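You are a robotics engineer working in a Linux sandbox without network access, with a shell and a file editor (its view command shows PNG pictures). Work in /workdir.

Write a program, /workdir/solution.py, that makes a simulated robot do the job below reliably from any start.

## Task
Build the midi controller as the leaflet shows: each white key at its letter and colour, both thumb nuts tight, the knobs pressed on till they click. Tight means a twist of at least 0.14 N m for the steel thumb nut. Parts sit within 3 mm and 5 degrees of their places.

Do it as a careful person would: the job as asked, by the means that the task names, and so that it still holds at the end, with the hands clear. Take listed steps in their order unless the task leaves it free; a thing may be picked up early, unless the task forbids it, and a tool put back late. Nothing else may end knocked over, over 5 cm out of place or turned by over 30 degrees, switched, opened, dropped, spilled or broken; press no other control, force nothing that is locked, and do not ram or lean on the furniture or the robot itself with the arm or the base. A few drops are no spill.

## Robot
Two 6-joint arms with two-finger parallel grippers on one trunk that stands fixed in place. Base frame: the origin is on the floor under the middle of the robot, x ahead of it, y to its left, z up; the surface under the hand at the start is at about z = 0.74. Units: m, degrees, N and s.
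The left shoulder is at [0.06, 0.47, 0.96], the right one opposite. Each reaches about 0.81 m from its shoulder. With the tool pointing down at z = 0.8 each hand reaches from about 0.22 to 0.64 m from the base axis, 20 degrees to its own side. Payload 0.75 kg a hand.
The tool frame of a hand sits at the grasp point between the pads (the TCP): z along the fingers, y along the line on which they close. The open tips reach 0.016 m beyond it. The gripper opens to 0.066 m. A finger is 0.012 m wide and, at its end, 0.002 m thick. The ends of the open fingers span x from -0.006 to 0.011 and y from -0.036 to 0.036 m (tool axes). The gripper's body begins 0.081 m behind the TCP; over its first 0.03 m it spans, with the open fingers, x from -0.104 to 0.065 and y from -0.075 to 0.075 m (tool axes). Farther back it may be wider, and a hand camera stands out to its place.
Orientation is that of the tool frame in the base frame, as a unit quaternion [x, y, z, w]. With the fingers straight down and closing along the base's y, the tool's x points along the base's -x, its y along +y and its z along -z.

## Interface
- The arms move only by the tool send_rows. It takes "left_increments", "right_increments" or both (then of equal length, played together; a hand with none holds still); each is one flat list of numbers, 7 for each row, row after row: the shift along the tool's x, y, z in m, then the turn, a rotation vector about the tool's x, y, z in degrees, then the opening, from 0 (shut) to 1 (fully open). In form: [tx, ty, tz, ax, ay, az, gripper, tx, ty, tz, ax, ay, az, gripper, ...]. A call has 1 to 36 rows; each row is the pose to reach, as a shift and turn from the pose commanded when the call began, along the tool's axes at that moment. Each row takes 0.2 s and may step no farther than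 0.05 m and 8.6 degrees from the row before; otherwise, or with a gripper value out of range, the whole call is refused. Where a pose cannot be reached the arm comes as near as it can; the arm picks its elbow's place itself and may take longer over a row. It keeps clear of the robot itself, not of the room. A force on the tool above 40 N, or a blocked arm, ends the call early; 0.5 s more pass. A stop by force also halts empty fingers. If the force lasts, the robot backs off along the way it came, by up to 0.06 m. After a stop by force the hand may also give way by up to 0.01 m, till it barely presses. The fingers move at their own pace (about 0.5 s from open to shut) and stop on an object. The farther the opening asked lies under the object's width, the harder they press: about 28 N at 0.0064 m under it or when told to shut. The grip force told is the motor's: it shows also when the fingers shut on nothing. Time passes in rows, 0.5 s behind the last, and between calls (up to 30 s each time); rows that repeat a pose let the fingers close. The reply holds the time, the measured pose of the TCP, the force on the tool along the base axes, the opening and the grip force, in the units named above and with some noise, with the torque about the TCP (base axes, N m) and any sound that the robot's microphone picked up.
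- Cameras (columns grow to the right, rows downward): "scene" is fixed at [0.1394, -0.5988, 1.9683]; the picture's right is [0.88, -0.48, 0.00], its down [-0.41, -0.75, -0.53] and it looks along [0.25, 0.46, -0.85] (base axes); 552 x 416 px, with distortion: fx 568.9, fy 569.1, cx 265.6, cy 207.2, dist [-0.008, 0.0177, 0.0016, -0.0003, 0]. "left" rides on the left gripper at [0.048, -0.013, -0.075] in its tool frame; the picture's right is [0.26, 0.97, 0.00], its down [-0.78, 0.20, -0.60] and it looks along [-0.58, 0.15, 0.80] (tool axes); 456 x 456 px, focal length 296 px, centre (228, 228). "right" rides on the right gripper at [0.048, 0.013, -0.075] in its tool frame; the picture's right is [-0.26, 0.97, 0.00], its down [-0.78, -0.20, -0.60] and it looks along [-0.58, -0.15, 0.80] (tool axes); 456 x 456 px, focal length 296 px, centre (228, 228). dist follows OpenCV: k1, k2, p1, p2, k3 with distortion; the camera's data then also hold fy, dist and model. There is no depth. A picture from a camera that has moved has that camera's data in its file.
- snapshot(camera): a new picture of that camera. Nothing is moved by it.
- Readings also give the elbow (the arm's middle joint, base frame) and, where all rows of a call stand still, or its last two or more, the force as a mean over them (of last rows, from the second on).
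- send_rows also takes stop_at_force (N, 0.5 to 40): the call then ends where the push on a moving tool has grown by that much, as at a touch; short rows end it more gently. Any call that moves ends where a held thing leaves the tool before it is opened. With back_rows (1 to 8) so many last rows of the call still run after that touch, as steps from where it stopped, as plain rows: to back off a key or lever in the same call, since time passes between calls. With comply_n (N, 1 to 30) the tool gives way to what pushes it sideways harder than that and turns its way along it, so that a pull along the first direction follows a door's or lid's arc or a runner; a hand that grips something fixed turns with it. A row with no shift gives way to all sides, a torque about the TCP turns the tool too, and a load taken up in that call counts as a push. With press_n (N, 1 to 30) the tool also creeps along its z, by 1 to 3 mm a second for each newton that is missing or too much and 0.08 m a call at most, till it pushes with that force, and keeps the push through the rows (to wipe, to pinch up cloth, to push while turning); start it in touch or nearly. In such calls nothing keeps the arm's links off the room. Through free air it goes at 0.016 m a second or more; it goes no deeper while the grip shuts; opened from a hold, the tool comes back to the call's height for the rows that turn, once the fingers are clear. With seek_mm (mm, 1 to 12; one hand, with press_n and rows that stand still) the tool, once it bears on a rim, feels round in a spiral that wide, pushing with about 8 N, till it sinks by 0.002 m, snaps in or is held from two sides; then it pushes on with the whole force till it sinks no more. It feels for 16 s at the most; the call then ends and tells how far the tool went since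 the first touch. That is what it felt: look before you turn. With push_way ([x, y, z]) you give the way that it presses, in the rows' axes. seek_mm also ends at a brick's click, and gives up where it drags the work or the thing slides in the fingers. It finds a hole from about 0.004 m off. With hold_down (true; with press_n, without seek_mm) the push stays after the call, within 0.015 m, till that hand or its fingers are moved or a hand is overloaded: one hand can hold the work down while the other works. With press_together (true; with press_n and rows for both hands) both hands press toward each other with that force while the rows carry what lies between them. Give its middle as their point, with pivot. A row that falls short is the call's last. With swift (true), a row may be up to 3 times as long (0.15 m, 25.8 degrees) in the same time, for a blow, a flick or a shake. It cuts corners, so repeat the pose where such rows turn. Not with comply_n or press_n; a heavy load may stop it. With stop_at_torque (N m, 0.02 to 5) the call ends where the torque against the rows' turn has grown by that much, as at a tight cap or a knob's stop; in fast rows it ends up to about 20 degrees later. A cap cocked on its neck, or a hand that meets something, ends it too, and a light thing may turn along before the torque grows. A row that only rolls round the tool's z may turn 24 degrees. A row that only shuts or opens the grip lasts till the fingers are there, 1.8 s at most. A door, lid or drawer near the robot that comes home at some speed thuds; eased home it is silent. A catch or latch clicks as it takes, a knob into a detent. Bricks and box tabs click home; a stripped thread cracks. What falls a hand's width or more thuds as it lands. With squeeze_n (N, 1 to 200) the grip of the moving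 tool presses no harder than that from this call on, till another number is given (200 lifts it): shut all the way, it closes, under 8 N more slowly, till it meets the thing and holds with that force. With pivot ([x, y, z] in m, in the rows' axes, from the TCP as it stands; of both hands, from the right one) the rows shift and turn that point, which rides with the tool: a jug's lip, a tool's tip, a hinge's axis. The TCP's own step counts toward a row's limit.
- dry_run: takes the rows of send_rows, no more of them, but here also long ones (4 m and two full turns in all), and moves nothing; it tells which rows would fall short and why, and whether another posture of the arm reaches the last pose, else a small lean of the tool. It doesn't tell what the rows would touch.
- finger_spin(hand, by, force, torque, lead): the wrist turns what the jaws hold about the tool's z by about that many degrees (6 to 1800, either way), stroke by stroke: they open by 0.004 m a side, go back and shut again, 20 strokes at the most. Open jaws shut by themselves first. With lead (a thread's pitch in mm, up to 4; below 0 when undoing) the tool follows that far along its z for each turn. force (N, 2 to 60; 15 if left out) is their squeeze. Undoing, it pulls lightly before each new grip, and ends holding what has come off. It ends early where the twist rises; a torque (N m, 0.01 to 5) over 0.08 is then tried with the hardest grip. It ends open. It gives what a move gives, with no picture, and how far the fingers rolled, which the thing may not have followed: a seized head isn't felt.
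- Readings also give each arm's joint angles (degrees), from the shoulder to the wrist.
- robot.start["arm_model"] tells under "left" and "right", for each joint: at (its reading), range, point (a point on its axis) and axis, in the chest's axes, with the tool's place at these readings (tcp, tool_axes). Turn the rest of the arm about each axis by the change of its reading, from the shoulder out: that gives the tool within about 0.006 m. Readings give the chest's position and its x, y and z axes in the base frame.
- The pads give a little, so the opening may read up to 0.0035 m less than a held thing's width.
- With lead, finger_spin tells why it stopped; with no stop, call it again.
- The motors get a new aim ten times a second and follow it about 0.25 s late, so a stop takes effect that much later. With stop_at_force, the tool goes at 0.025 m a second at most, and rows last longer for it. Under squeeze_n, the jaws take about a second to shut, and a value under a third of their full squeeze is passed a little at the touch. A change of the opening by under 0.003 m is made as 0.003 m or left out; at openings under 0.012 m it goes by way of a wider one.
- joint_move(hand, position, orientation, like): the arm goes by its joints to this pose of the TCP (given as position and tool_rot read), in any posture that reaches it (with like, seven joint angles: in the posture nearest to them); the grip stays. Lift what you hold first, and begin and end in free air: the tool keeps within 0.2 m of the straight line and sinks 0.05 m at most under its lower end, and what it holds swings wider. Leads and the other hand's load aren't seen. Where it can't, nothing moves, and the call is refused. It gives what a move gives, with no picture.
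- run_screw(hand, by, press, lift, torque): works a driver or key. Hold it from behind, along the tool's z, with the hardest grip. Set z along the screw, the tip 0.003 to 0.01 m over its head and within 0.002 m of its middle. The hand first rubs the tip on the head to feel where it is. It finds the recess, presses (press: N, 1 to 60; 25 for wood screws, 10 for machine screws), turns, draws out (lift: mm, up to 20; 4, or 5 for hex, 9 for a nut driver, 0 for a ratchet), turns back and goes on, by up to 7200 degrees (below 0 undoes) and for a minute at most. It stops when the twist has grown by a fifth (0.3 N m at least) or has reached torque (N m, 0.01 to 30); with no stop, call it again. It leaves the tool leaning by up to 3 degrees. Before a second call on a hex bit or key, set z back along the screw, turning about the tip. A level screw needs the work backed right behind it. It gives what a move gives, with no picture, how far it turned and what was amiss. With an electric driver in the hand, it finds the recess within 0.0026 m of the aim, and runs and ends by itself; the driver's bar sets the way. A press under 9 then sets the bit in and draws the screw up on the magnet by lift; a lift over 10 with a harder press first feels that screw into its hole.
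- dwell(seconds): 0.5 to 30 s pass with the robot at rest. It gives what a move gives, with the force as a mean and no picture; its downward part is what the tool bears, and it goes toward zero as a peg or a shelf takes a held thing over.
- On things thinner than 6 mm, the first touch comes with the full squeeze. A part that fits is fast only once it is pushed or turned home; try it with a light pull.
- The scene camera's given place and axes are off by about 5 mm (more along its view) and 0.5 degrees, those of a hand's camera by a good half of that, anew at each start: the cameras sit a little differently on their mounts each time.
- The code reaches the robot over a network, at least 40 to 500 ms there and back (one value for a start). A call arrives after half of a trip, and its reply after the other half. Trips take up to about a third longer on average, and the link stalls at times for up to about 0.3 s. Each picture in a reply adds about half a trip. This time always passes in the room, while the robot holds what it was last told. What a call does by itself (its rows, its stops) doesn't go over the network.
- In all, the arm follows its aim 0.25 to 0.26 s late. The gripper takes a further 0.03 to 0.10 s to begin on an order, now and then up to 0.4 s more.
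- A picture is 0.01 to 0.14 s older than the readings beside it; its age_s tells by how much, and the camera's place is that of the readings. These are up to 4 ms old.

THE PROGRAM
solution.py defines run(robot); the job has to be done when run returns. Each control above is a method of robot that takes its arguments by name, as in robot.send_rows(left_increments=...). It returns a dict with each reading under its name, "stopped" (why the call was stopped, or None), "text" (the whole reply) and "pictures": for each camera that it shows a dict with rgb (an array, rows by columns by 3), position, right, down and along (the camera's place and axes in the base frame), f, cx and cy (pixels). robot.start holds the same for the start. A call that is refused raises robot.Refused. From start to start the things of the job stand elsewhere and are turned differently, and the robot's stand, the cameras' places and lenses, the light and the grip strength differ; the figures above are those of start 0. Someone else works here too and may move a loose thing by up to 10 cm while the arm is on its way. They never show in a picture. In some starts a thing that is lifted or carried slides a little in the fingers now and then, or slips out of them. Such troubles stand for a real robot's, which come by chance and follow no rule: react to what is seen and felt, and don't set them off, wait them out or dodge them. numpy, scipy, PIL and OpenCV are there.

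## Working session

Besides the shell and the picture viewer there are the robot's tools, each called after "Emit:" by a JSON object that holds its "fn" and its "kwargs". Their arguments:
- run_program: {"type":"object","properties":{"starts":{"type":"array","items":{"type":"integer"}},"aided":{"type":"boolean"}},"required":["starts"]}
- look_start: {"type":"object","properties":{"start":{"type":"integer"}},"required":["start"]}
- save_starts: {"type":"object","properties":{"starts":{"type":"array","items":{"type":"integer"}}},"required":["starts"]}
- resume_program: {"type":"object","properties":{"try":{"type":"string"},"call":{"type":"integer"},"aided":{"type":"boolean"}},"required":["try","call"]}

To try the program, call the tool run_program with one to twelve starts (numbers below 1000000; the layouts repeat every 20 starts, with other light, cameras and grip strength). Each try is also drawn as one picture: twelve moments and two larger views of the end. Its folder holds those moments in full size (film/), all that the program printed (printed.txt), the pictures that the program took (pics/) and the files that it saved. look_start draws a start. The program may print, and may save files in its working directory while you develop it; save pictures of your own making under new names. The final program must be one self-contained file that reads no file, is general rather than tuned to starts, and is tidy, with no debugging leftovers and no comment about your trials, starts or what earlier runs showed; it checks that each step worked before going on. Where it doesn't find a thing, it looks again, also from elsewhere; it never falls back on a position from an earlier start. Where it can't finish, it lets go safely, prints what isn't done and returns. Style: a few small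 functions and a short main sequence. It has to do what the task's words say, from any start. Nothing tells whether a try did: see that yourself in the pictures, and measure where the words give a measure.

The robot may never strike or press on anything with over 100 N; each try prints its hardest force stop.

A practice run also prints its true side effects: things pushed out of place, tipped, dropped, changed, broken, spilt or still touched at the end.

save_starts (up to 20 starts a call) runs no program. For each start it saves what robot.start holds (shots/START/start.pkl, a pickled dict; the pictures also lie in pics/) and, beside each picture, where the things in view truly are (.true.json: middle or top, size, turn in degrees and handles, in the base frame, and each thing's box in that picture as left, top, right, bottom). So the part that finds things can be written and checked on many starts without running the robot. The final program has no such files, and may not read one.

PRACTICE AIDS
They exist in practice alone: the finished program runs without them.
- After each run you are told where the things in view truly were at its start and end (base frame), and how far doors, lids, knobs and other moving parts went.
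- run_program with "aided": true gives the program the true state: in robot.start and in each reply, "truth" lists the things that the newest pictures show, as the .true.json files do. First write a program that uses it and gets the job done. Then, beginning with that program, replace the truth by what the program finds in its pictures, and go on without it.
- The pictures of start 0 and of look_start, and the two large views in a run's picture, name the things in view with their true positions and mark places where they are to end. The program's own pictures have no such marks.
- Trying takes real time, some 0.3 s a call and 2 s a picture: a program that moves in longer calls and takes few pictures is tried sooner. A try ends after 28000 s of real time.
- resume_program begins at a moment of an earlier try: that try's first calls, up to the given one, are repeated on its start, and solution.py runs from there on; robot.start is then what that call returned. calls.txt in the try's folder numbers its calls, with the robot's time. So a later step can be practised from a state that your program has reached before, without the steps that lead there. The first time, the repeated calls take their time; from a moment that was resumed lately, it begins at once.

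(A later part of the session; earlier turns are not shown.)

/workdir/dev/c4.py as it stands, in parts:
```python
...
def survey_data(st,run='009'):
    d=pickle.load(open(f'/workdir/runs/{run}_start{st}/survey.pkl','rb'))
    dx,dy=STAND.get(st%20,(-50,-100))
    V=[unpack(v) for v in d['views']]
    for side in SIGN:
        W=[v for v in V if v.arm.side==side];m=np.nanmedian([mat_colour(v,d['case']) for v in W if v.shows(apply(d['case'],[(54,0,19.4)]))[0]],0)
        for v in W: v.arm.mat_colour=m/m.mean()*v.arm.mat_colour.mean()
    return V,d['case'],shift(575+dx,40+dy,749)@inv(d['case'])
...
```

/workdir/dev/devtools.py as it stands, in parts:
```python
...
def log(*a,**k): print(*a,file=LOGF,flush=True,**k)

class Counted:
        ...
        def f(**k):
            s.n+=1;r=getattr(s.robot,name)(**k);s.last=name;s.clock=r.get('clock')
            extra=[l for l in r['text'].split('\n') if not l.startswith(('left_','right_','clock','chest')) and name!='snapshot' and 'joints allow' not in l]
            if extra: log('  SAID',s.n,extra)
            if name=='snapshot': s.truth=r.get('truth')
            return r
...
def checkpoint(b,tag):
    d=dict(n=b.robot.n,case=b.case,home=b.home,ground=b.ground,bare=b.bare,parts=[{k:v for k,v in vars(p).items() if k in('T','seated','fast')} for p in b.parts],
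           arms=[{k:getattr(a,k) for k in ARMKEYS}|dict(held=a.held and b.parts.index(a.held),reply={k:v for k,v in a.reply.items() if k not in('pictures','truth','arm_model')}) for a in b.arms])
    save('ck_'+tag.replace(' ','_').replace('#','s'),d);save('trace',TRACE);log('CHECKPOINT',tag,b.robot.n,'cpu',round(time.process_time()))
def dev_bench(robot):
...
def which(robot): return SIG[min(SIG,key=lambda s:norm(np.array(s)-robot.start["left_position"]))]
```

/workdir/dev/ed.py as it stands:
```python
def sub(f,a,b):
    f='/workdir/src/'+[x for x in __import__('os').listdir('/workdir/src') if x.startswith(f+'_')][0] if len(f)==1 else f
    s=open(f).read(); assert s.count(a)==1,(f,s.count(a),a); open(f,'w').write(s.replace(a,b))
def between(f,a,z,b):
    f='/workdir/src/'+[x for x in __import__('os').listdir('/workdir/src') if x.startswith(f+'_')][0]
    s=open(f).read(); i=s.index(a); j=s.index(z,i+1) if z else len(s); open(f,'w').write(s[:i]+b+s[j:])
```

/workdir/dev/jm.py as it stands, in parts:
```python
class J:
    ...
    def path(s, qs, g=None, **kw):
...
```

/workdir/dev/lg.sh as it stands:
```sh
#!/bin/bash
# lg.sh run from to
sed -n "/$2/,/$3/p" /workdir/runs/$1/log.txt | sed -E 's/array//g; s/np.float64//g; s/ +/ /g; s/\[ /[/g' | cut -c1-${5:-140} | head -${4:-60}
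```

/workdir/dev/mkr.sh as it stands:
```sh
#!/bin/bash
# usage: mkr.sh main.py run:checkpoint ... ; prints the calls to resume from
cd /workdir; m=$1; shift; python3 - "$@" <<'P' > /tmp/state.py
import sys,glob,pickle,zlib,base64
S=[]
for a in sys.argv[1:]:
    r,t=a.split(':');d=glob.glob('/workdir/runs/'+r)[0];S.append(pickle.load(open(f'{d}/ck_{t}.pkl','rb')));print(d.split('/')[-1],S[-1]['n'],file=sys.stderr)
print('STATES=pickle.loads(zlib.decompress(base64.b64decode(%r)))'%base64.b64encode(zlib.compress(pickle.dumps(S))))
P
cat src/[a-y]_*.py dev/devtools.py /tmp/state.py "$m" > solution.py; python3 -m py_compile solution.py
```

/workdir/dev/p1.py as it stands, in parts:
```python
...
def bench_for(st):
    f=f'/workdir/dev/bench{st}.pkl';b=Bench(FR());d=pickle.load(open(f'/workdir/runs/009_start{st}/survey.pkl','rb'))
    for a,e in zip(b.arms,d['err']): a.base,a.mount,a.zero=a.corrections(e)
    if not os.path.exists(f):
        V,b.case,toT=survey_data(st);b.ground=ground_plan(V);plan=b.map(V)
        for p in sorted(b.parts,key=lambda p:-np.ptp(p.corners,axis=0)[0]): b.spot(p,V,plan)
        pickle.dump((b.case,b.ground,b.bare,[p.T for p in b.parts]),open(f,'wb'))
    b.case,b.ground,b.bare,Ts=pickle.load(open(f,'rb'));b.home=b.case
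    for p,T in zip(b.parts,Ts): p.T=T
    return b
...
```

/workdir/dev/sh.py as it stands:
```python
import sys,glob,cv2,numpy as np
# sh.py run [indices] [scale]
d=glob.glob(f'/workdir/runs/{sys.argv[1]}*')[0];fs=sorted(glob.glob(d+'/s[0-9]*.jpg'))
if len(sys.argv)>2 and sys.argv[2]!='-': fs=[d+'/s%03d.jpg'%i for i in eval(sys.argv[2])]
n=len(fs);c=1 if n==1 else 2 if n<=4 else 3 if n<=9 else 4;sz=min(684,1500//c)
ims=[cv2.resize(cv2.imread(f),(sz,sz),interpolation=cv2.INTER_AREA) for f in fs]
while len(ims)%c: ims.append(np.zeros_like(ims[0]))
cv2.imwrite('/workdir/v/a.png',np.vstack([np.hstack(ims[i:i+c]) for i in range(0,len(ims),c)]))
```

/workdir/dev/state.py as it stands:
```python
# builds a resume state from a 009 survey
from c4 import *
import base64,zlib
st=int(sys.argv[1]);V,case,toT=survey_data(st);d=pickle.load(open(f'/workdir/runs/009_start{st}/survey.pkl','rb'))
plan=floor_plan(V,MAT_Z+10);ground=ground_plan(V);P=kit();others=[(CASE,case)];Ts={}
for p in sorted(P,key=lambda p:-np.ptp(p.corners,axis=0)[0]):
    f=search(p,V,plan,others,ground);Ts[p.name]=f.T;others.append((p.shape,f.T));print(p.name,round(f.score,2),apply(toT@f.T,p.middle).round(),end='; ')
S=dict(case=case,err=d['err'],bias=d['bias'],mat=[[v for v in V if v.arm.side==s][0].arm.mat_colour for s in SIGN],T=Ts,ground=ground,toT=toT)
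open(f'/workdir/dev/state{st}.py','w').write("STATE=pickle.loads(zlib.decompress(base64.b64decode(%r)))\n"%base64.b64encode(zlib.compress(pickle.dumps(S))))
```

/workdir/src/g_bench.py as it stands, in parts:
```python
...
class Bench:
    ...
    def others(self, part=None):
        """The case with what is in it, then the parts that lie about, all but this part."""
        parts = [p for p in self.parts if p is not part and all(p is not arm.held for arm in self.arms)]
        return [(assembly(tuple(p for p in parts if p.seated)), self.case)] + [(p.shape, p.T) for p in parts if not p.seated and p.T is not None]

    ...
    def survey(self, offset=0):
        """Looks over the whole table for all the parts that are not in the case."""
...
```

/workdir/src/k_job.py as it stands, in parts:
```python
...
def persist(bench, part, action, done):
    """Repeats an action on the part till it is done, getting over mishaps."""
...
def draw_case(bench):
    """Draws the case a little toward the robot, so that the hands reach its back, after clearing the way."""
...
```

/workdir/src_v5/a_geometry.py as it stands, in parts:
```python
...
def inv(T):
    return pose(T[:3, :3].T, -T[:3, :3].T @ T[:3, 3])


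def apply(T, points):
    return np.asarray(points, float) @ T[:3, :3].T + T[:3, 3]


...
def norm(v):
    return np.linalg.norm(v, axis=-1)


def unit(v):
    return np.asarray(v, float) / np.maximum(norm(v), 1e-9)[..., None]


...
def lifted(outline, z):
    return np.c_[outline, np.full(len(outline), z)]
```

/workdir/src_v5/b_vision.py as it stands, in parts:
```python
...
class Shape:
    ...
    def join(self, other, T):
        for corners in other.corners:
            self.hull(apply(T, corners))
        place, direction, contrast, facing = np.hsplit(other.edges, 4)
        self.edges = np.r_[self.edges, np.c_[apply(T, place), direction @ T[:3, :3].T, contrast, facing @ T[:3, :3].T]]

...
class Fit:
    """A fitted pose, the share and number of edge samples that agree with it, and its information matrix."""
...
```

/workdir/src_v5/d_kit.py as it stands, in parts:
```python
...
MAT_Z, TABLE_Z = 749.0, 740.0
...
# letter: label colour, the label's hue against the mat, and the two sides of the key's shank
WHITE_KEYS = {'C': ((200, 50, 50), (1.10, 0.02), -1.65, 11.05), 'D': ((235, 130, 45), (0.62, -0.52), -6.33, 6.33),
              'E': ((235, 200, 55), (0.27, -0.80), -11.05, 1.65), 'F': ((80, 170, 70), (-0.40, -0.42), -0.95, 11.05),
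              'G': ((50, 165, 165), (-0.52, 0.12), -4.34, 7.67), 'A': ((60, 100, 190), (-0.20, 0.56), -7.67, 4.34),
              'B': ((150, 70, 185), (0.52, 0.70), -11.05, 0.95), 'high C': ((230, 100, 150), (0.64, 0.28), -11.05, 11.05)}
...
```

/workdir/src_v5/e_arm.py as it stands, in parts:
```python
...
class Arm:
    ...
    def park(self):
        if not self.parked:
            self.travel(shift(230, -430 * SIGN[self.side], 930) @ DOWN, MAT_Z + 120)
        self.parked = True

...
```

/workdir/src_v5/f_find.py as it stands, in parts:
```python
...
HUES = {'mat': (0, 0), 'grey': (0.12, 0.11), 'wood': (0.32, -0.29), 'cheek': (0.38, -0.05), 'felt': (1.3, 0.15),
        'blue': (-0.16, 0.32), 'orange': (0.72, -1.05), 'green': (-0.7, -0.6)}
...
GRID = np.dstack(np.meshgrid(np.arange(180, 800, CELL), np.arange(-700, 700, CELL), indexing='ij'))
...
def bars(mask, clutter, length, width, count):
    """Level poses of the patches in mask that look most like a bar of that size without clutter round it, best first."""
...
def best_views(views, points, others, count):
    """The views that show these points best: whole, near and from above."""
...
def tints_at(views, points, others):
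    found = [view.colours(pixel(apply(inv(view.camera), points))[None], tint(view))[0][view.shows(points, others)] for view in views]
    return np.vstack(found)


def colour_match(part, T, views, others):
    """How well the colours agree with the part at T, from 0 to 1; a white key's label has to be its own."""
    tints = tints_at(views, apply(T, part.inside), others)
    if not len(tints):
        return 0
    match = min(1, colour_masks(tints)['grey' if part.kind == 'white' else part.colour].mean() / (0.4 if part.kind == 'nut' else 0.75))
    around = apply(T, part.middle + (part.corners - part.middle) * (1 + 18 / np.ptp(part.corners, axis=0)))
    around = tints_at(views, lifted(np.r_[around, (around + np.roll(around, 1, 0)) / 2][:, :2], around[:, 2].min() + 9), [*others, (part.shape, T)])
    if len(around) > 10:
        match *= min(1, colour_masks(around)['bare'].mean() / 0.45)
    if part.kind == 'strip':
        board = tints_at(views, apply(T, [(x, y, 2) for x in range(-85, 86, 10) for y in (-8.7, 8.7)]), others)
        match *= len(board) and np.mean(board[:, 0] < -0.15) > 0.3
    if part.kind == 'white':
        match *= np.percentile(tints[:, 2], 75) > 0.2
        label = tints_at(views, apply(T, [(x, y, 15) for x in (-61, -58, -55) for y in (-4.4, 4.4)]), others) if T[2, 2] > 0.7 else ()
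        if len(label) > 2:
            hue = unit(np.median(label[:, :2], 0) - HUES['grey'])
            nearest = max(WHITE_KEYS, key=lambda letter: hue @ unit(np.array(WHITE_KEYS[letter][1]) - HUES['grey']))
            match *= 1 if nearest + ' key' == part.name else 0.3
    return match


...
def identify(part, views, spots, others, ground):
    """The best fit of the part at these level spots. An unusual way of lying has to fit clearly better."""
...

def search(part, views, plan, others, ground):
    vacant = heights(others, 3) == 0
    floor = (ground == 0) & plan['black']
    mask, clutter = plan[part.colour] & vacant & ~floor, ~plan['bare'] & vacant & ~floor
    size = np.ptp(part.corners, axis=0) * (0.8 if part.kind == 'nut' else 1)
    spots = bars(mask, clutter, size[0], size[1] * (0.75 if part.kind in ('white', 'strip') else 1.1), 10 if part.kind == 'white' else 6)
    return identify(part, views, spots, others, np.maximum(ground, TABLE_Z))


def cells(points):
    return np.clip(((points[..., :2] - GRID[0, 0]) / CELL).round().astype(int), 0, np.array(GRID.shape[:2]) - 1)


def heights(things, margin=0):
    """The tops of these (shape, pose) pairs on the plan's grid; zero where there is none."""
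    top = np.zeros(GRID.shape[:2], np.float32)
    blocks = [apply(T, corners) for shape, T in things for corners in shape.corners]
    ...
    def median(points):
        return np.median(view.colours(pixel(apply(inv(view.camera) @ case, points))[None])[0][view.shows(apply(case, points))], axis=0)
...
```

View /workdir/v/a.png

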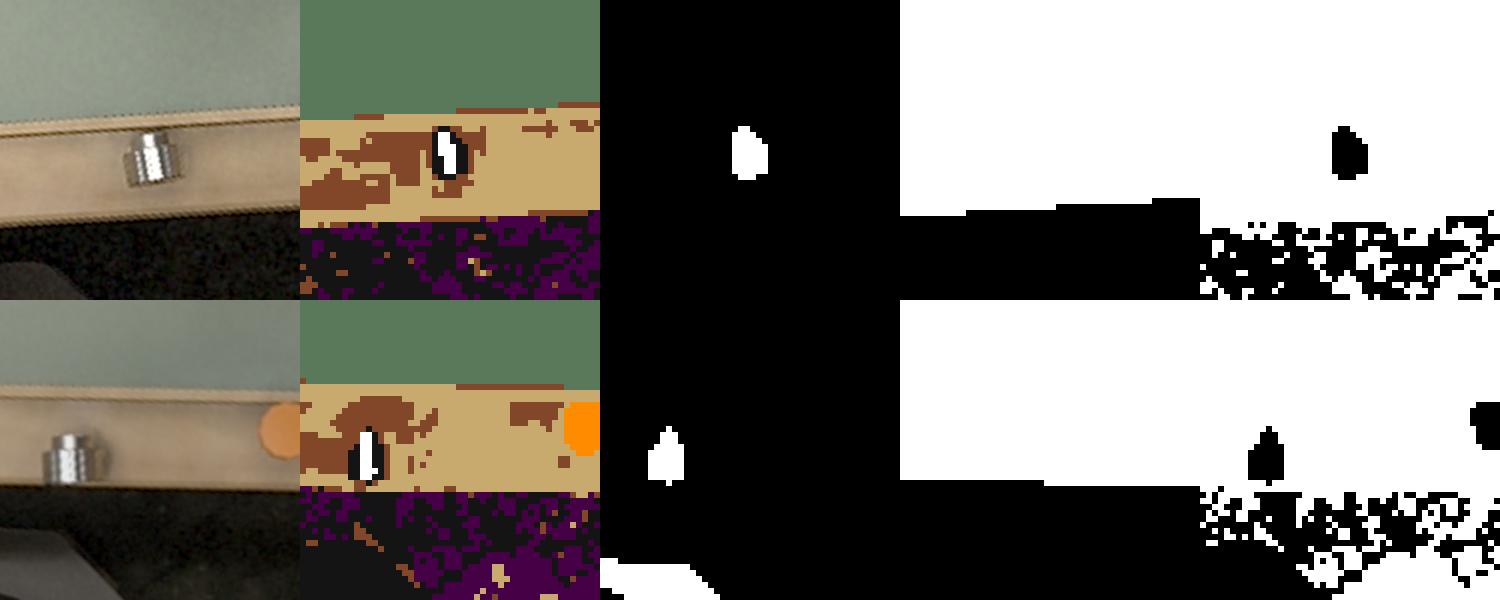

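```bash
cd /workdir/dev; cat > /tmp/e.py <<'E'
from ed import *
between('f','def search','def cells','''def search(part, views, plan, others, ground):
    """The best fit of the part on the table. Behind the mat, among the things that are no part of the kit, it has to fit better."""
    vacant = (heights(others, 3) == 0) & (cv2.dilate(ground, np.ones((5, 5))) > 0)
    back = apply(inv(others[0][1]), lifted(GRID.reshape(-1, 2), MAT_Z))[:, 0].reshape(ground.shape) > 170
    length, width, _ = np.ptp(part.corners, axis=0) * {'nut': 0.7, 'white': (1, 0.75, 1), 'strip': (1, 0.75, 1)}.get(part.kind, (1, 1.1, 1))
    best = Fit(None)
    for zone, odds in ((~back, 1), (back, 0.7)):
        if best.score < 0.85 * odds:
            spots = bars(plan[part.colour] & vacant & zone, ~plan['bare'] & vacant, length, width, 10 if part.kind == 'white' else 6)
            found = identify(part, views, spots, others, np.maximum(ground, TABLE_Z))
            found.score *= odds
            best = max(best, found, key=lambda f: f.score)
    return best


''')
sub('f',"""            nearest = max(WHITE_KEYS, key=lambda letter: hue @ unit(np.array(WHITE_KEYS[letter][1]) - HUES['grey']))
            match *= 1 if nearest + ' key' == part.name else 0.3
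""","""            match *= 1 if hue @ unit(np.subtract(WHITE_KEYS[part.name[:-4]][1], HUES['grey'])) > 0.85 else 0.3
""")
E
PYTHONPATH=. python3 /tmp/e.py; (python3 c4.py "[0,1,2,3,4,6]" /workdir/v/a.png > /tmp/c4a.txt 2>&1 &) ; python3 c4.py "[7,8,13,14,15,18]" /workdir/v/b.png; sleep 15; cat /tmp/c4a.txt
```

```text
7 51s  co78 st75 C 67/t5!(2,6,high c key) D 98 E 86 F 94/t5 G 97 A 96 B 98 hi65!(1,0,low c key) C#89 D#84 F#80 G#74 A#74 le102 ri101<375,-277,756> or107<391,-333,757> gr113<523,-448,747>
8 59s  co58!(2,20,control rail) st71 C 95 D 96 E 85 F 93/t8 G 96 A 95 B 88 hi89/t5!(2,0,high c key) C#77 D#74!(4,0,black key) F#74 G#71 A#69 le103<376,-278,757> ri92/t89 or105<306,-317,748> gr93/t87<406,-429,749>
13 41s  co70 st75 C 96/t5 D 98 E 90!(4,0,e key) F 91!(4,0,f key) G 92!(4,0,g key) A 97 B 85 hi85!(5,0,high c key) C#83 D#83 F#80 G#79 A#78 le106<395,-292,757> ri105 or98/t91<298,-328,750> gr99/t11<393,-423,747>
14 52s  co75 st70 C 96 D 97 E 90 F 96!(6,0,f key) G 65 A 97 B 98 hi75 C#85/t4 D#76 F#76 G#75 A#62 le115<317,-189,757> ri107 or111<328,-234,757> gr96/t94<396,-336,749>
15 42s  co78 st74 C 95 D 96 E 82 F 90 G 92 A 95 B 96 hi92/t5!(1,0,high c key) C#94 D#82 F#81 G#87 A#78 le107 ri83/t91<254,-262,750> or114<273,-331,757> gr109<314,-353,757>
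18 56s  co73 st72 C 94 D 98 E 90 F 98 G 98 A 97 B 96 hi92/t5 C#79 D#75 F#74 G#73 A#58/t94 le96 ri85/t89<292,-266,749> or109<402,-315,757> gr107<413,-405,757>
0 60s  co75 st76 C 69/t95!(4,0,b key) D 98 E 90 F 97 G 97 A 96 B 62/t100!(6,0,low c key) hi88/t20 C#78 D#81 F#81 G#77 A#74 le115<408,-150,757> ri108 or109<453,-249,757> gr107<449,-290,757>
1 40s  co79 st77 C 97 D 98 E 88 F 95 G 96 A 97 B 98 hi90/t5 C#81 D#92 F#79 G#76 A#72 le109 ri89<318,-175,748> or110<407,-238,757> gr108<338,-294,758>
2 55s  co77 st65 C 98 D 98 E 88 F 88/t6 G 96 A 97 B 98 hi97/t5 C#77/t8 D#77 F#70 G#70 A#65 le118<287,-309,758> ri70/t92!(5,90,steel thumb nut) or113<282,-349,758> gr102<332,-457,757>
3 63s  co71 st65 C 97 D 98 E 90 F 91 G 98 A 94 B 98 hi94 C#79!(5,0,black key) D#77 F#77 G#71 A#71/t4 le90 ri89<356,-253,757> or101<344,-289,757> gr109<525,-486,749>
4 46s  co78 st72 C 93 D 96 E 83 F 92/t6 G 95 A 94 B 96 hi85/t7 C#74 D#80 F#73 G#71 A#65 le99<453,-221,757> ri96 or116<393,-272,758> gr108<549,-327,756>
6 46s  co75/t16 st74 C 94 D 97 E 85 F 95/t5 G 97 A 95 B 97 hi84 C#81 D#81 F#79 G#74 A#71 le101 ri88/t92<350,-239,749> or109<440,-293,757> gr112<369,-345,758>
```

```bash
cd /workdir/dev; cat > /tmp/q.py <<'E'
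import sys;sys.path.insert(0,'/workdir/dev')
from p1 import *
for st in (0,1,2,3,4,6,7,8,13,14,15,18):
    if not os.path.exists(f'/workdir/dev/bench{st}.pkl'): continue
    b=bench_for(st);V,case,toT=survey_data(st);s=''
    for p in b.parts[1:9]:
        o=b.others(p);vs=best_views(V,apply(p.T,p.inside),o,3)
        l=tints_at(vs,apply(p.T,[(x,y,15) for x in(-61,-58,-55) for y in(-4.4,4.4)]),o)
        h=np.median(l[:,:2],0)-HUES['grey'] if len(l) else (0,0);s+='%6.0f/%.2f'%(np.degrees(np.arctan2(h[1],h[0])),norm(h))
    print('%2d'%st,s)
print('  ',''.join('%6.0f/%.2f'%(np.degrees(np.arctan2(h[1],h[0])),norm(h)) for h in [np.subtract(v[1],HUES['grey']) for v in WHITE_KEYS.values()]))
E
python3 /tmp/q.py 2>&1 | cut -c1-200 | head -70
```

```text
 0    -11/0.52   -45/0.49   -80/0.69  -132/0.64  -180/0.50   121/0.41    54/0.52    15/0.43
 1     -9/0.58   -40/0.41   -78/0.58  -135/0.56   178/0.47   120/0.39    56/0.48    17/0.29
 2     -7/0.72   -42/0.52   -77/0.62  -135/0.74   179/0.57   122/0.45    53/0.57    20/0.61
 3    -12/0.67   -42/0.48   -78/0.63  -128/0.60   180/0.46   118/0.38    51/0.47    13/0.38
 4    -10/0.46   -33/0.34   -75/0.46  -129/0.41   179/0.40   112/0.28    55/0.34   -58/0.08
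 6    -10/0.47   -33/0.35   -74/0.46  -135/0.59   179/0.40   113/0.29    55/0.34     9/0.33
 7     -8/0.56   -37/0.42   -76/0.47  -134/0.60   178/0.50   119/0.33    55/0.42    11/0.26
 8    -10/0.46   -32/0.32   -76/0.45  -127/0.38   179/0.35   112/0.29    56/0.29    13/0.38
13     -8/0.57   -40/0.44   -77/0.49  -131/0.58   178/0.37   118/0.37    55/0.47    15/0.42
14     -8/0.54   -35/0.38   -76/0.52  -130/0.47   178/0.46   114/0.34    56/0.41    13/0.31
15     -8/0.41   -30/0.33   -73/0.41  -134/0.50   179/0.37   111/0.25    56/0.33    13/0.37
18    -10/0.62   -42/0.47   -78/0.66  -133/0.61   179/0.51   120/0.42    55/0.48    14/0.48
       -5/0.98   -52/0.80   -81/0.92  -134/0.74   179/0.64   125/0.55    56/0.71    18/0.55
```

```bash
cd /workdir/dev; cat > /tmp/e.py <<'E'
from ed import *
sub('f',"""    vacant = (heights(others, 3) == 0) & (cv2.dilate(ground, np.ones((5, 5))) > 0)
""","""    vacant = heights(others, 3) == 0
    mask = plan[part.colour] & vacant & (cv2.dilate(ground, np.ones((5, 5))) > 0)
    clutter = ~plan['bare'] & vacant & ((ground > 0) | ~plan['black'])
""")
sub('f',"bars(plan[part.colour] & vacant & zone, ~plan['bare'] & vacant, length","bars(mask & zone, clutter, length")
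sub('f',"> 0.85 else 0.3","> 0.87 else 0.3")
sub('d',"(0.62, -0.52)","(0.62, -0.28)")
E
PYTHONPATH=. python3 /tmp/e.py; rm bench*.pkl; (python3 c4.py "[0,1,2,3,4,6]" /workdir/v/a.png > /tmp/c4a.txt 2>&1 &) ; python3 c4.py "[7,8,13,14,15,18]" /workdir/v/b.png | sed -E 's/<[^>]*>//g'; sleep 15; cat /tmp/c4a.txt| sed -E 's/<[^>]*>//g'
```

```text
7 46s  co82 st75 C 96 D 98 E 86 F 94/t5 G 97 A 96 B 98 hi90/t6 C#89 D#84 F#80 G#74 A#74 le102 ri101 or107 gr113
8 58s  co74/t20 st71 C 95 D 96 E 85 F 93/t8 G 96 A 95 B 88 hi89/t5!(2,0,high c key) C#77 D#74!(4,0,black key) F#74 G#71 A#69 le103 ri92/t89 or105 gr93/t87
13 42s  co70 st75 C 96/t5 D 98 E 90!(4,0,e key) F 91!(4,0,f key) G 92!(4,0,g key) A 97 B 85 hi85!(5,0,high c key) C#83 D#83 F#80 G#79 A#78 le106 ri105 or98/t91 gr99/t11
14 52s  co75 st70 C 96 D 97 E 90 F 96!(6,0,f key) G 65 A 97 B 98 hi75 C#85/t4 D#76 F#76 G#75 A#62 le115 ri107 or111 gr96/t94
15 39s  co78 st74 C 95 D 96 E 82 F 90 G 92 A 95 B 96 hi92/t5!(1,0,high c key) C#94 D#82 F#87 G#81 A#78 le107 ri83/t91 or114 gr109
18 52s  co73 st72 C 94 D 98 E 90 F 98 G 98 A 97 B 96 hi92/t5 C#79 D#75 F#74 G#73 A#58/t94 le96 ri85/t89 or109 gr107
```

```bash
cd /workdir; cat /tmp/c4a.txt| sed -E 's/<[^>]*>//g'; cat > dev/m5.py <<'E'
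def run(robot):
    b=dev_bench(robot);st=which(robot);log('start',st)
    for p in b.parts:
        if p.round and 'STATES' in globals() and not p.seated: p.fast=False
    try:
        if b.home is None:
            b.survey();checkpoint(b,'survey')
            draw_case(b);checkpoint(b,'drawn')
        for p in b.parts[globals().get('FIRST',0):]:
            if not (p.seated and p.fast):
                persist(b,p,advance,lambda:p.seated);checkpoint(b,p.name)
            if not p.fast:
                persist(b,p,advance,lambda:p.fast);checkpoint(b,p.name+' fast')
    except Exception as e:
        import traceback;print(traceback.format_exc()[-500:]);log(traceback.format_exc())
    checkpoint(b,'end')
    print(sum(p.seated and p.fast for p in b.parts),'of 19',b.robot.n)
    if not any(a.held for a in b.arms):
        for a in b.arms: a.park()
E
(echo "FIRST=14"; cat dev/m5.py) > /tmp/m.py; dev/mkr.sh /tmp/m.py 024_start3:control_rail
```

```text
0 48s  co75 st76 C 95 D 98 E 90 F 97 G 97 A 96 B 96 hi88/t20 C#81 D#81 F#78 G#77 A#74 le115 ri108 or109 gr107
1 49s  co79 st77 C 97 D 98 E 88 F 95 G 96 A 97 B 98 hi90/t5 C#92 D#81 F#79 G#76 A#72 le109 ri89 or110 gr108
2 61s  co77 st65 C 98 D 98 E 88 F 88/t6 G 96 A 97 B 98 hi97/t5 C#77/t8 D#77 F#70 G#70 A#65 le118 ri70/t92!(5,90,steel thumb nut) or113 gr102
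3 67s  co71 st65 C 97 D 98 E 90 F 91 G 98 A 94 B 98 hi94 C#79!(5,0,black key) D#77 F#77 G#71 A#71/t4 le90 ri89 or101 gr109
4 42s  co78 st72 C 93 D 96 E 83 F 92/t6 G 95 A 94 B 96 hi85/t7 C#74 D#80 F#73 G#71 A#65 le99 ri96 or116 gr108
6 47s  co75/t16 st74 C 94 D 97 E 85 F 95/t5 G 97 A 95 B 97 hi84 C#81 D#81 F#79 G#74 A#71 le101 ri88/t92 or109 gr112
024_start3 152
```

Emit:
{"fn": "resume_program", "kwargs": {"try": "024_start3", "call": 152}}

```text
start 3: the program ran to its end; ended at 1390 s after 851 calls; force stops 10, the hardest at 43 N; side effects: none; picture: runs/025_start3/film.png
truly, at the start (base frame, m): contact strip middle [0.45, -0.3, 0.762], turned -90.0 degrees; low c key middle [0.567, 0.203, 0.756], turned -90.0 degrees; black key middle [0.565, -0.22, 0.761], turned -90.0 degrees; d key middle [0.402, 0.151, 0.756], turned -90.0 degrees; black key middle [0.565, -0.261, 0.761], turned -90.0 degrees; e key middle [0.567, 0.099, 0.756], turned -90.0 degrees; f key middle [0.373, 0.348, 0.747], turned 132.0 degrees; black key middle [0.565, -0.302, 0.761], turned -90.0 degrees; g key middle [0.402, 0.099, 0.756], turned -90.0 degrees; black key middle [0.565, -0.343, 0.761], turned -90.0 degrees; a key middle [0.567, 0.151, 0.756], turned -90.0 degrees; black key middle [0.525, -0.399, 0.761], turned -114.0 degrees; b key middle [0.402, 0.203, 0.756], turned -90.0 degrees; high c key middle [0.632, 0.341, 0.747], turned 78.0 degrees; control rail middle [0.367, -0.06, 0.768], turned -90.0 degrees; steel thumb nut middle [0.399, -0.22, 0.757], turned 28.0 degrees
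truly, at the end (base frame, m): contact strip middle [0.451, -0.3, 0.762], turned -90.0 degrees; low c key middle [0.568, 0.204, 0.756], turned -90.0 degrees; black key middle [0.566, -0.22, 0.761], turned -90.0 degrees; d key middle [0.403, 0.151, 0.756], turned -90.0 degrees; black key middle [0.566, -0.261, 0.761], turned -90.0 degrees; e key middle [0.568, 0.099, 0.756], turned -90.0 degrees; f key middle [0.373, 0.348, 0.747], turned 132.0 degrees; black key middle [0.566, -0.302, 0.761], turned -90.0 degrees; g key middle [0.403, 0.099, 0.756], turned -90.0 degrees; black key middle [0.566, -0.343, 0.761], turned -90.0 degrees; a key middle [0.568, 0.151, 0.756], turned -90.0 degrees; black key middle [0.526, -0.399, 0.761], turned -114.0 degrees; b key middle [0.403, 0.203, 0.756], turned -90.0 degrees; high c key middle [0.632, 0.341, 0.747], turned 78.0 degrees; control rail middle [0.546, -0.077, 0.8], turned -95.0 degrees; steel thumb nut middle [0.537, -0.182, 0.807], turned -33.0 degrees
left thumb nut: the left thumb nut is not to be seen in its place
left thumb nut: the left thumb nut is not to be seen in its place
left thumb nut: twist 0.47 N m
right thumb nut: twist 0.46 N m
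orange knob: stopped in row 3 (right hand): the force on the tool passed its limit at 40 N (the readings are from after the stop); the commanded pose is now the measured one
orange knob: stopped in row 2 (right hand): the force on the tool passed its limit at 42 N (the readings are from after the stop); the commanded pose is now the measured one
orange knob: stopped in row 4 (right hand): the force on the tool passed its limit at 40 N (the readings are from after the stop); the commanded pose is now the measured one
orange knob: stopped in row 5 (right hand): the force on the tool passed its limit at 40 N (the readings are from after the stop); the commanded pose is now the measured one
orange knob: stopped in row 5 (right hand): the force on the tool passed its limit at 40 N (the readings are from after the stop); the commanded pose is now the measured one
orange knob: stopped in row 5 (right hand): the force on the tool passed its limit at 40 N (the readings are from after the stop); the commanded pose is now the measured one
orange knob: stopped in row 5 (right hand): the force on the tool passed its limit at 43 N (the readings are from after the stop); the commanded pose is now the measured one
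orange knob: stopped in row 1 (right hand): the force on the tool passed its limit at 40 N (the readings are from after the stop); the commanded pose is now the measured one
orange knob: stopped in row 4 (right hand): the force on the tool passed its limit at 40 N (the readings are from after the stop); the commanded pose is now the measured one
orange knob: stopped in row 5 (right hand): the force on the tool passed its limit at 40 N (the readings are from after the stop); the commanded pose is now the measured one
Traceback (most recent call last):
  File "solution.py", line 1784, in run
    persist(b,p,advance,lambda:p.fast);checkpoint(b,p.name+' fast')
    ~~~~~~~^^^^^^^^^^^^^^^^^^^^^^^^^^^
  File "solution.py", line 1675, in persist
    raise Stuck(f'the {part.name} would not go in')
<run_path>.Stuck: the orange knob would not go in

3 of 19 1001
```

```bash
cd /workdir; dev/lg.sh 025_start3 "start" "CHECKPOINT right thumb nut fast" 130 130
```

```text
start 10
MOVE left thumb nut right [3.21 0. 5. ] 45 0 seat t 268.8
 part left thumb nut 0.61 0.61 44 [-0.02 1.58 0.15 0.25 0.27 -0. ]
 shot 1 fetch left thumb nut
settle 0 [-0.84 -0.39 -0.25 -0.77 -0.47 -0.33]
 grip 19.8 [1.08 0.35 0.18 0.08 0.3 0.07]
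 held 0.54 27 [4.55 0.04 0.76 0. 0.4 -0. ] w 18.6
 case 0.5 36 [0.23 0.01 0.24 -0.01 -0.02 -0.16]
 miss [-5.17 -3.29 16.19]
 shot 2 hover left thumb nut
settle 3 [0.42 -0.15 -0.48]
 held 0.49 26 [-0.4 0.05 0.87 0.02 0.2 -0. ] w 18.6
 case 0.53 44 [0.95 -1.02 -0.13 -0.05 -0.01 -0.17]
 miss [0.46 1.16 -0.71]
 shot 3 hover left thumb nut
settle 5 [-0.61 0.04 -0.74]
 sink [-0.47 0.14 3.76] [-5.6 -7. 5.2]
 sink [0.89 1.86 9.78] [-5.8 -7.7 8.5]
 held 0.53 27 [-0.29 0.02 0.65 0.03 0.13 -0.01] w 18.6
 end [0.81 1.67 9.58] drop 2.7999999999999545
 shot 4 end left thumb nut
 held 0.53 28 [-0.5 0.04 1.03 0.02 0.01 -0.01] w 18.6
 case 0.47 36 [-0.83 1.36 0.13 0.05 0.01 0.06]
 miss [-2.03 -4.15 10.74]
 shot 5 hover left thumb nut
settle 4 [0.24 0.24 0.89]
 held 0.49 25 [-0.47 0.06 0.99 0.02 0.18 -0. ] w 18.6
 case 0.55 46 [0.44 -1.4 0.01 -0.04 -0.04 0.05]
 miss [0.2 0.99 0.93]
 shot 6 hover left thumb nut
settle 2 [0.3 -0.32 -0.51]
 sink [0.14 -1.02 3.48] [-3.6 -3.9 5.1]
 sink [1.69 1.57 9.65] [-5.6 -6.6 8.3]
 held 0.52 27 [-0.41 0.04 0.79 0.03 -0.04 -0.01] w 18.5
 end [1.67 1.19 9.56] drop 2.7999999999999545
 shot 7 end left thumb nut
 held 0.57 28 [-0.33 0.05 0.78 0.02 0.32 -0.01] w 18.5
 case 0.42 32 [-1.02 1.22 0.04 0.05 0.04 0.01]
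 miss [-2.33 -4.93 8.7 ]
 shot 8 hover left thumb nut
settle 5 [0.2 -0.2 0.78]
 held 0.66 34 [-0.66 0.06 0.98 -0. -0.44 0.01] w 18.5
 case 0.57 46 [0.56 -1.7 -1.24 -0.18 0.1 -0.19]
 miss [0.28 1.32 1.25]
 shot 9 hover left thumb nut
settle 3 [0.42 -0.28 -0.03]
 sink [0.86 -0.14 4.98] [-7.8 -8.1 7.4]
 sink [2.55 1.5 11.41] [-4.4 -6.6 8.6]
 held 0.57 29 [-0.31 0.03 0.7 0.02 0.45 -0.01] w 18.5
 end [2.12 1.07 10.97] drop 2.799999999999841
 shot 10 end left thumb nut
 held 0.59 30 [-0.45 0.03 0.86 0.02 0.2 -0.01] w 18.5
 case 0.47 34 [-0.89 1.66 1.38 0.18 -0.11 0.34]
 miss [1.9 -3.01 8.88]
 shot 11 hover left thumb nut
settle 4 [0.13 -0.57 -0.59]
 held 0.53 28 [-0.54 0.07 1.04 0. 0.17 0. ] w 18.5
 case 0.52 46 [0.45 -0.58 -0.11 -0.04 -0. -0.22]
 miss [-0.08 0.49 -0.74]
 shot 12 hover left thumb nut
 sink [-0.35 0.77 -0.51] [0.9 -0.7 0.9]
 sink [-0.93 1.33 3.12] [-1.1 -2.2 4.7]
 held 0.55 28 [-0.29 0.04 0.76 -0.02 0.36 0.02] w 18.5
 end [-1.25 0.95 3.07] drop 2.800000000000068
 shot 13 end left thumb nut
 case 0.59 28 [0.1 0.44 -0.12 0.02 0.02 0.3 ]
 seated True 0.77 53 [-0.36 -0.18 5.26]
 shot 14 in left thumb nut
CHECKPOINT left thumb nut 259 cpu 5
STROKE left 15 [-0.15 0.55 -0.82] t 93.4
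 case 0.61 28 [-0.08 -0.1 -0.02 0.01 0.03 -0.01]
 stands 0.71 [-0.4 -0.15 5.51]
 turn 19.8 0.05 0.09 0.04 0.06 0.06 19.5 [3.15 -0.64 1.73]
 case 0.41 28 [0.51 -0.01 0.5 0.06 -0.04 -0.36]
 stands 0.62 [-0.46 -0.11 5.32]
 turn 19.6 0.11 0.04 0.04 0.05 0.06 19.5 [4.35 -0.69 1.38]
 case 0.4 27 [1.83 0.97 0.26 0.05 -0.04 0.33]
 stands 0.65 [-0.73 -0.23 5.4 ]
 turn 18.5 0.06 0.06 0.1 0.08 0.02 18.5 [4.27 -0.44 1.3 ]
 case 0.4 28 [2.24 1.37 0.2 0.05 -0.05 0.48]
 stands 0.58 [-0.63 -0.17 5.29]
 turn 19.6 0.06 0.08 0.07 0.1 0.07 19.2 [2.71 0.06 1.05]
 case 0.4 27 [3.12 0.77 0.49 0.05 -0.08 0.59]
 stands 0.63 [-0.48 -0.14 5.4 ]
 turn 19.8 0.13 0.06 0.06 0.09 0.06 19.8 [3.63 0.16 0.54]
 case 0.41 28 [2.38 1.05 0.12 0.05 -0.03 0.32]
 stands 0.62 [-0.47 -0.13 4.73]
 turn 18.6 0.09 0.06 0.07 0.07 0.04 18.5 [1.82 0.66 -0.49]
 case 0.41 27 [2.15 0.96 0.14 0.03 -0.02 -0.04]
 stands 0.54 [-0.21 -0.07 4.61]
 turn 19.4 0.13 0.06 0.01 0.06 0.15 18.5 [4.28 0.41 1.14]
 case 0.41 27 [2.37 1.05 0.23 0.06 -0.04 0.04]
 stands 0.55 [-0.28 -0.04 4.58]
 turn 19.8 0.06 0.06 0.05 0.09 0.12 18.6 [3.52 0.82 0.35]
 case 0.41 27 [2.14 0.78 0.3 0.06 -0.03 -0.15]
 stands 0.55 [-0.11 0.03 4.38]
 turn 19.8 0.07 0.07 0.07 0.09 0.08 19.2 [3.84 1.41 0.35]
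 case 0.44 28 [1.85 0.2 0.58 0.09 -0.04 -0.53]
 stands 0.64 [-0.61 -0.23 2.58]
 turn 19.8 0.1 0.04 0.06 0.05 0.08 19.8 [2.87 -2. 2.42]
 case 0.43 29 [-0.49 0.91 0. -0.05 -0.02 -0.13]
 stands 0.63 [-0.71 -0.29 2.38]
 turn 18.6 0.05 0.04 0.06 0.03 0.08 18.5 [2.58 -2.45 3.19]
 case 0.44 28 [0. 0.25 -0.04 0.01 0. 0.4 ]
 stands 0.27 [-0.33 -0.17 -0.03]
MISHAP the left thumb nut is not to be seen in its place
 case 0.82 665 [-0.93 -0.77 0.57 -0.13 -0.36 0.51]
STROKE left 15 [-0.15 0.55 -0.82] t 541.8
 case 0.56 28 [1.62 0.74 -1.11 0.07 0.42 -0.11]
 stands 0.63 [-0.49 -0.24 2.23]
 turn 19.6 0.06 0.03 0.04 0.04 0.05 19.2 [1.39 -2.18 1.6 ]
 case 0.36 24 [0.03 0.31 0.1 -0.02 -0.05 -0.05]
 stands 0.55 [-0.76 -0.27 2.34]
 turn 19.8 0.04 0.11 0.08 0.03 0.07 19.8 [2.26 -1.21 1.36]
 case 0.43 27 [-0.16 0.27 0.35 0.02 -0.05 -0.52]
 stands 0.71 [-0.76 -0.28 1.74]
 turn 18.6 0.05 0.06 0.03 0.1 0.07 18.5 [2.37 -2.5 2.74]
 case 0.41 26 [-1.06 0.42 0.14 0.04 -0. -0.06]
 stands 0.3 [-0.13 -0.02 4.28]
MISHAP the left thumb nut is not to be seen in its place
 case 0.82 668 [-1.6 -0.54 0.66 -0.1 -0.38 0.69]
STROKE left 15 [-0.15 0.55 -0.82] t 613.4
 case 0.57 29 [1.8 0.83 -0.95 0.09 0.43 -0.17]
 stands 0.64 [-0.77 -0.29 1.38]
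 turn 19.6 0.08 0.08 0.06 0.06 0.06 18.6 [2.78 -2.1 1.6 ]
 case 0.38 25 [-0.94 0.45 0.49 0.04 -0.06 -0.35]
 stands 0.41 [-0.76 -0.29 1.68]
 turn 19.8 0.11 0.07 -0.01 0.01 0.1 19.5 [-0.69 -1.44 -0.97]
 case 0.39 26 [-0.13 0.07 0.27 -0.01 -0.05 -0.38]
 stands 0.68 [-0.59 -0.15 1.59]
```

```bash
cd /workdir; dev/lg.sh 025_start3 "CHECKPOINT orange knob" "zzz" 50 170
```

```text
CHECKPOINT orange knob 806 cpu 27
 case 0.59 89 [0.64 0.41 -0.27 -0.01 -0. 0.06]
 stands 0.9 [0.57 0.51 0.78]
settle 1 [-0.13 0.05 -0.01 -0.14 0.05 -0.14]
 grip 17.7 [-0.22 -0.82 0.35 0.2 -0.2 0.06]
 SAID 816 ['heard: snap']
 press 4 [-0.26 -0.27 -0.73] [0.9 1.1 16.7] [0.02 -0.09 0.45 -0.3 -0.57 0.37]
 press 7 [-0.06 -0.4 -0.75] [-4. -2.4 26.6] [-0.05 -0.1 0.49 0.11 -0.67 -0.16]
 press 10 [0.11 -0.46 -1.02] [-4.3 -3.3 33.9] [-0.11 -0.15 0.76 0.4 -1.15 -0.7 ]
 press 13 [-0.57 -0.88 -6.36] [-4.1 -2.7 38.1] [-0.09 0.27 0.99 0.22 -1.64 -0.54]
 SAID 820 ['stops so far: 1, the hardest at 40 N', 'stopped in row 3 (right hand): the force on the tool passed its limit at 40 N (the readings are from after the stop); 
MISHAP stopped in row 3 (right hand): the force on the tool passed its limit at 40 N (the readings are from after the stop); the commanded pose is now the measured one
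 SAID 821 ['stops so far: 1, the hardest at 40 N']
 SAID 822 ['stops so far: 1, the hardest at 40 N']
 SAID 823 ['stops so far: 1, the hardest at 40 N']
 SAID 824 ['stops so far: 1, the hardest at 40 N']
 SAID 825 ['stops so far: 1, the hardest at 40 N']
 case 0.8 670 [-1.73 -0.74 0.83 -0.07 -0.28 -0.01]
 SAID 827 ['stops so far: 1, the hardest at 40 N']
 case 0.61 94 [1.07 0.51 -0.47 0.08 0.29 0.07]
 stands 0.96 [0.58 0.42 -0.42]
 SAID 829 ['stops so far: 1, the hardest at 40 N']
 SAID 830 ['stops so far: 1, the hardest at 40 N']
 SAID 831 ['stops so far: 1, the hardest at 40 N']
 SAID 832 ['stops so far: 1, the hardest at 40 N']
 SAID 833 ['stops so far: 1, the hardest at 40 N']
settle 1 [0.63 -0.44 0.96 0.64 -0.44 0.98]
 SAID 834 ['stops so far: 1, the hardest at 40 N']
 SAID 835 ['stops so far: 1, the hardest at 40 N']
 grip 17.7 [1.01 -0.95 0.97 0.08 -0.4 -0.1 ]
 SAID 836 ['stops so far: 1, the hardest at 40 N']
 press 4 [0.3 -0.12 -0. ] [-4.2 -2.6 18.1] [-0.03 0.04 -0.08 0.02 0.04 -0.04]
 SAID 837 ['stops so far: 1, the hardest at 40 N']
 press 7 [0.39 -0.14 0.07] [-8.4 -7.8 26.6] [0.01 -0.06 0.19 -0.24 -0.31 0. ]
 SAID 838 ['stops so far: 1, the hardest at 40 N']
 press 10 [0.73 -0.04 -1.18] [0.1 0.3 33.8] [-0.06 -0.08 0.66 0.05 -1.17 -0.41]
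 SAID 839 ['stops so far: 1, the hardest at 40 N']
 press 13 [0.39 -0.42 -4.61] [-1.7 -0.8 38.3] [-0.05 0.19 0.76 -0.06 -1.39 -0.33]
 SAID 840 ['stops so far: 2, the hardest at 42 N', 'stopped in row 2 (right hand): the force on the tool passed its limit at 42 N (the readings are from after the stop); 
MISHAP stopped in row 2 (right hand): the force on the tool passed its limit at 42 N (the readings are from after the stop); the commanded pose is now the measured one
 SAID 841 ['stops so far: 2, the hardest at 42 N']
 SAID 842 ['stops so far: 2, the hardest at 42 N']
 SAID 843 ['stops so far: 2, the hardest at 42 N']
 SAID 844 ['stops so far: 2, the hardest at 42 N']
 SAID 845 ['stops so far: 2, the hardest at 42 N']
 case 0.81 675 [-0.85 -0.42 0.64 -0.08 -0.28 -0.07]
 SAID 847 ['stops so far: 2, the hardest at 42 N']
 case 0.59 87 [1.37 0.92 -0.97 0.06 0.28 0.1 ]
 stands 0.95 [0.77 0.54 -0.52]
 SAID 849 ['stops so far: 2, the hardest at 42 N']
```

```bash
cd /workdir; python3 dev/sh.py 025_start3 "[1,2,3,4,12,13,14,15,16]"; dev/lg.sh 025_start3 "t 613" "CHECKPOINT orange" 200 110 | tail -n +12 | grep -v "shot\|settle" | head -90
```

```text
 stands 0.72 [-0.06 0.05 1.7 ]
 turn 18.5 0.08 0.07 0.07 0.06 0.13 18.5 [3.16 -0.56 2.03]
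 case 0.46 28 [0.44 0.33 0.48 0.11 -0.02 -0.26]
 stands 0.71 [-0.39 -0.12 0.51]
 turn 19.6 0.09 0.04 0.05 0.04 0.03 18.6 [2.78 -1.92 3.06]
 case 0.44 29 [0.31 0.22 0.19 -0.03 -0.05 0.36]
 stands 0.73 [-0.48 -0.18 0.35]
 turn 19.8 0.11 0.04 0.04 0.07 0.06 19.8 [2.58 -1.83 2.3 ]
 case 0.45 28 [-0.48 0.59 -0.28 -0.02 0.05 -0.13]
 stands 0.68 [-0.48 -0.2 0.11]
 turn 19.5 0.05 0.06 0.06 0.04 0.03 19.2 [2.4 -2.8 3.14]
 case 0.43 27 [-0.85 0.49 -0.03 -0.03 -0.03 0.16]
 stands 0.61 [-0.73 -0.3 -0.11]
 turn 18.9 0.15 0.12 0.43 18.9 [3.42 -0.9 1.9 ]
 case 0.42 27 [0.62 -0.39 0.04 -0.03 0.01 0.18]
 stands 0.62 [-0.76 -0.28 -0.27]
 turn 19.8 0.47 18.7 [2.96 0.41 2.4 ]
 case 0.4 25 [-0.1 0.31 0.01 0.03 -0.02 -0.05]
 stands 0.7 [-0.77 -0.32 0.11]
CHECKPOINT left thumb nut fast 514 cpu 17
MOVE right thumb nut right [0.71 0. 5. ] 10 0 seat t 626.4
 part right thumb nut 0.92 0.92 54 [0.96 0.09 0.1 -0.03 -0.07 -0. ]
 grip 18.7 [-0.3 0.27 0.69 -0.07 0.01 -0.36]
 held 0.94 36 [0.09 0.01 -0.24 0.02 0.15 -0. ] w 18.7
 case 0.63 155 [-1.21 -1.3 2.44 -0.16 0.23 0.28]
 miss [-1.36 0.6 21.74]
 held 0.91 35 [0.07 0.02 -0.13 0.01 0.4 -0. ] w 18.7
 case 0.62 120 [0.48 -0.67 -0.5 0.02 -0.18 -0.17]
 miss [0.42 0.36 -0.08]
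 sink [0.61 0.6 0.68] [1. 0.4 1.9]
 sink [1.84 1.35 6.14] [0. -0.3 7.8]
 held 0.92 35 [0.11 0.02 -0.19 0.02 0.39 -0. ] w 18.7
 end [1.84 1.42 6.11] drop 2.800000000000068
 held 0.94 36 [0.07 -0.01 -0.13 0. 0.36 -0. ] w 18.7
 case 0.66 148 [-0.6 0.75 0.55 -0.02 0.09 0.12]
 miss [-0.99 -1.75 14.97]
 held 0.92 36 [0.01 0.01 -0.05 0.01 0.34 -0. ] w 18.7
 case 0.62 121 [0.51 -0.42 -0.39 0.02 -0.11 -0.07]
 miss [-0.16 0.82 -0.23]
 sink [0.34 -0.6 -0.17] [1.4 -0.4 4.7]
 sink [1.84 -0.01 5.87] [1.1 -0.2 9.9]
 held 0.91 34 [0.14 0.04 -0.2 0.01 0.56 -0. ] w 18.7
 end [1.91 -0.07 5.93] drop 2.800000000000068
 held 0.91 35 [0.11 0.02 -0.17 0.01 0.47 -0. ] w 18.7
 case 0.64 145 [-0.51 0.12 0.53 -0.03 0.08 0.06]
 miss [-3.56 -3.59 13.58]
 held 0.91 35 [0.08 0.04 -0.12 0.01 0.47 -0. ] w 18.7
 case 0.64 120 [0.26 -0.71 -1.43 0.06 -0.06 -0.1 ]
 miss [-0.36 0.01 -0.14]
 sink [0.41 0.69 2.18] [1.4 0.2 2.1]
 sink [1.8 1.6 7.13] [-0.2 -0.8 6.9]
 held 0.91 34 [0.07 0.04 -0.12 0.01 0.42 -0. ] w 18.7
 end [1.63 1.52 6.92] drop 2.7999999999999545
 held 0.94 36 [-0. -0. -0.03 0.01 0.25 -0. ] w 18.7
 case 0.65 149 [-0.11 0.75 1.38 -0.05 0.04 0.14]
 miss [-2.07 -1.54 13.69]
 held 0.9 35 [0.08 0.03 -0.13 0.01 0.4 -0. ] w 18.7
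 case 0.61 119 [0.44 -0.1 -0.59 0.02 -0.06 -0.13]
 miss [0.03 0.15 0.31]
 sink [-0.05 -0.1 0.43] [1.9 -0.1 1.8]
 sink [0.14 1.89 2.57] [3.5 2.1 3.2]
 held 0.95 37 [0.12 0.05 -0.17 0.02 0.47 -0. ] w 18.7
 end [0.28 1.71 2.1 ] drop 2.800000000000068
 case 0.75 232 [-0.49 0.22 0.56 0.02 0.18 0.09]
 seated True 0.93 54 [-0.64 -0.19 3.31]
CHECKPOINT right thumb nut 589 cpu 20
STROKE right 25 [0. -0. -1.] t 821.2
 case 0.79 359 [1.19 1.44 -2.32 0.24 -0.08 -0.05]
 stands 0.98 [-0.13 -0.09 6.84]
 turn 19.8 0.09 0.1 0.12 0.08 0.09 0.05 0.09 0.14 19.8 [0.68 0.34 1.36]
 case 0.72 179 [0.08 -0.32 -0.53 -0.01 -0.1 -0.06]
 stands 0.91 [-0.36 -0.1 5.36]
 turn 19.8 0.11 0.12 0.13 0.14 0.09 0.07 0.14 0.06 19.8 [1.6 -0.35 1.45]
 case 0.71 193 [0.38 -0.87 0.19 -0.01 0.03 -0.18]
 stands 0.93 [-0.34 -0.09 5.06]
 turn 19.6 0.07 0.14 0.04 0.08 0.05 0.11 0.14 0.1 19.5 [1.79 -0.33 2.61]
 case 0.71 186 [-0.05 -0.72 0.03 -0.02 0.01 -0.24]
 stands 0.92 [-0.28 -0.17 4.53]
 turn 19.2 0.05 0.08 0.12 0.11 0.1 0.08 0.09 0.11 18.6 [1.04 0.2 1.39]
 case 0.72 182 [0.35 -0.54 0.05 -0.02 -0.02 -0.14]
 stands 0.91 [-0.29 -0.13 4.12]
 turn 18.5 0.05 0.1 0.09 0.1 0.11 0.08 0.08 0.07 18.5 [0.99 -0.37 1.18]
 case 0.69 177 [-0.26 -1.18 -0.14 0.04 0.01 -0.22]
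 stands 0.95 [-0.32 -0.08 3.9 ]
 turn 18.5 0.1 0.1 0.08 0.09 0.05 0.08 0.09 0.05 18.5 [1.97 -0.41 1.77]
 case 0.71 183 [-0.42 -1.17 0.27 -0.04 0.13 -0.19]
 stands 0.95 [-0.37 -0.13 3.4 ]
 turn 18.5 0.1 0.12 0.09 0.12 0.09 0.09 0.09 0.02 18.5 [0.67 -0.4 1.51]
 case 0.69 181 [0.19 -0.95 -0.16 0.06 -0.1 -0.74]
 stands 0.92 [-0.31 -0.1 3.1 ]
```

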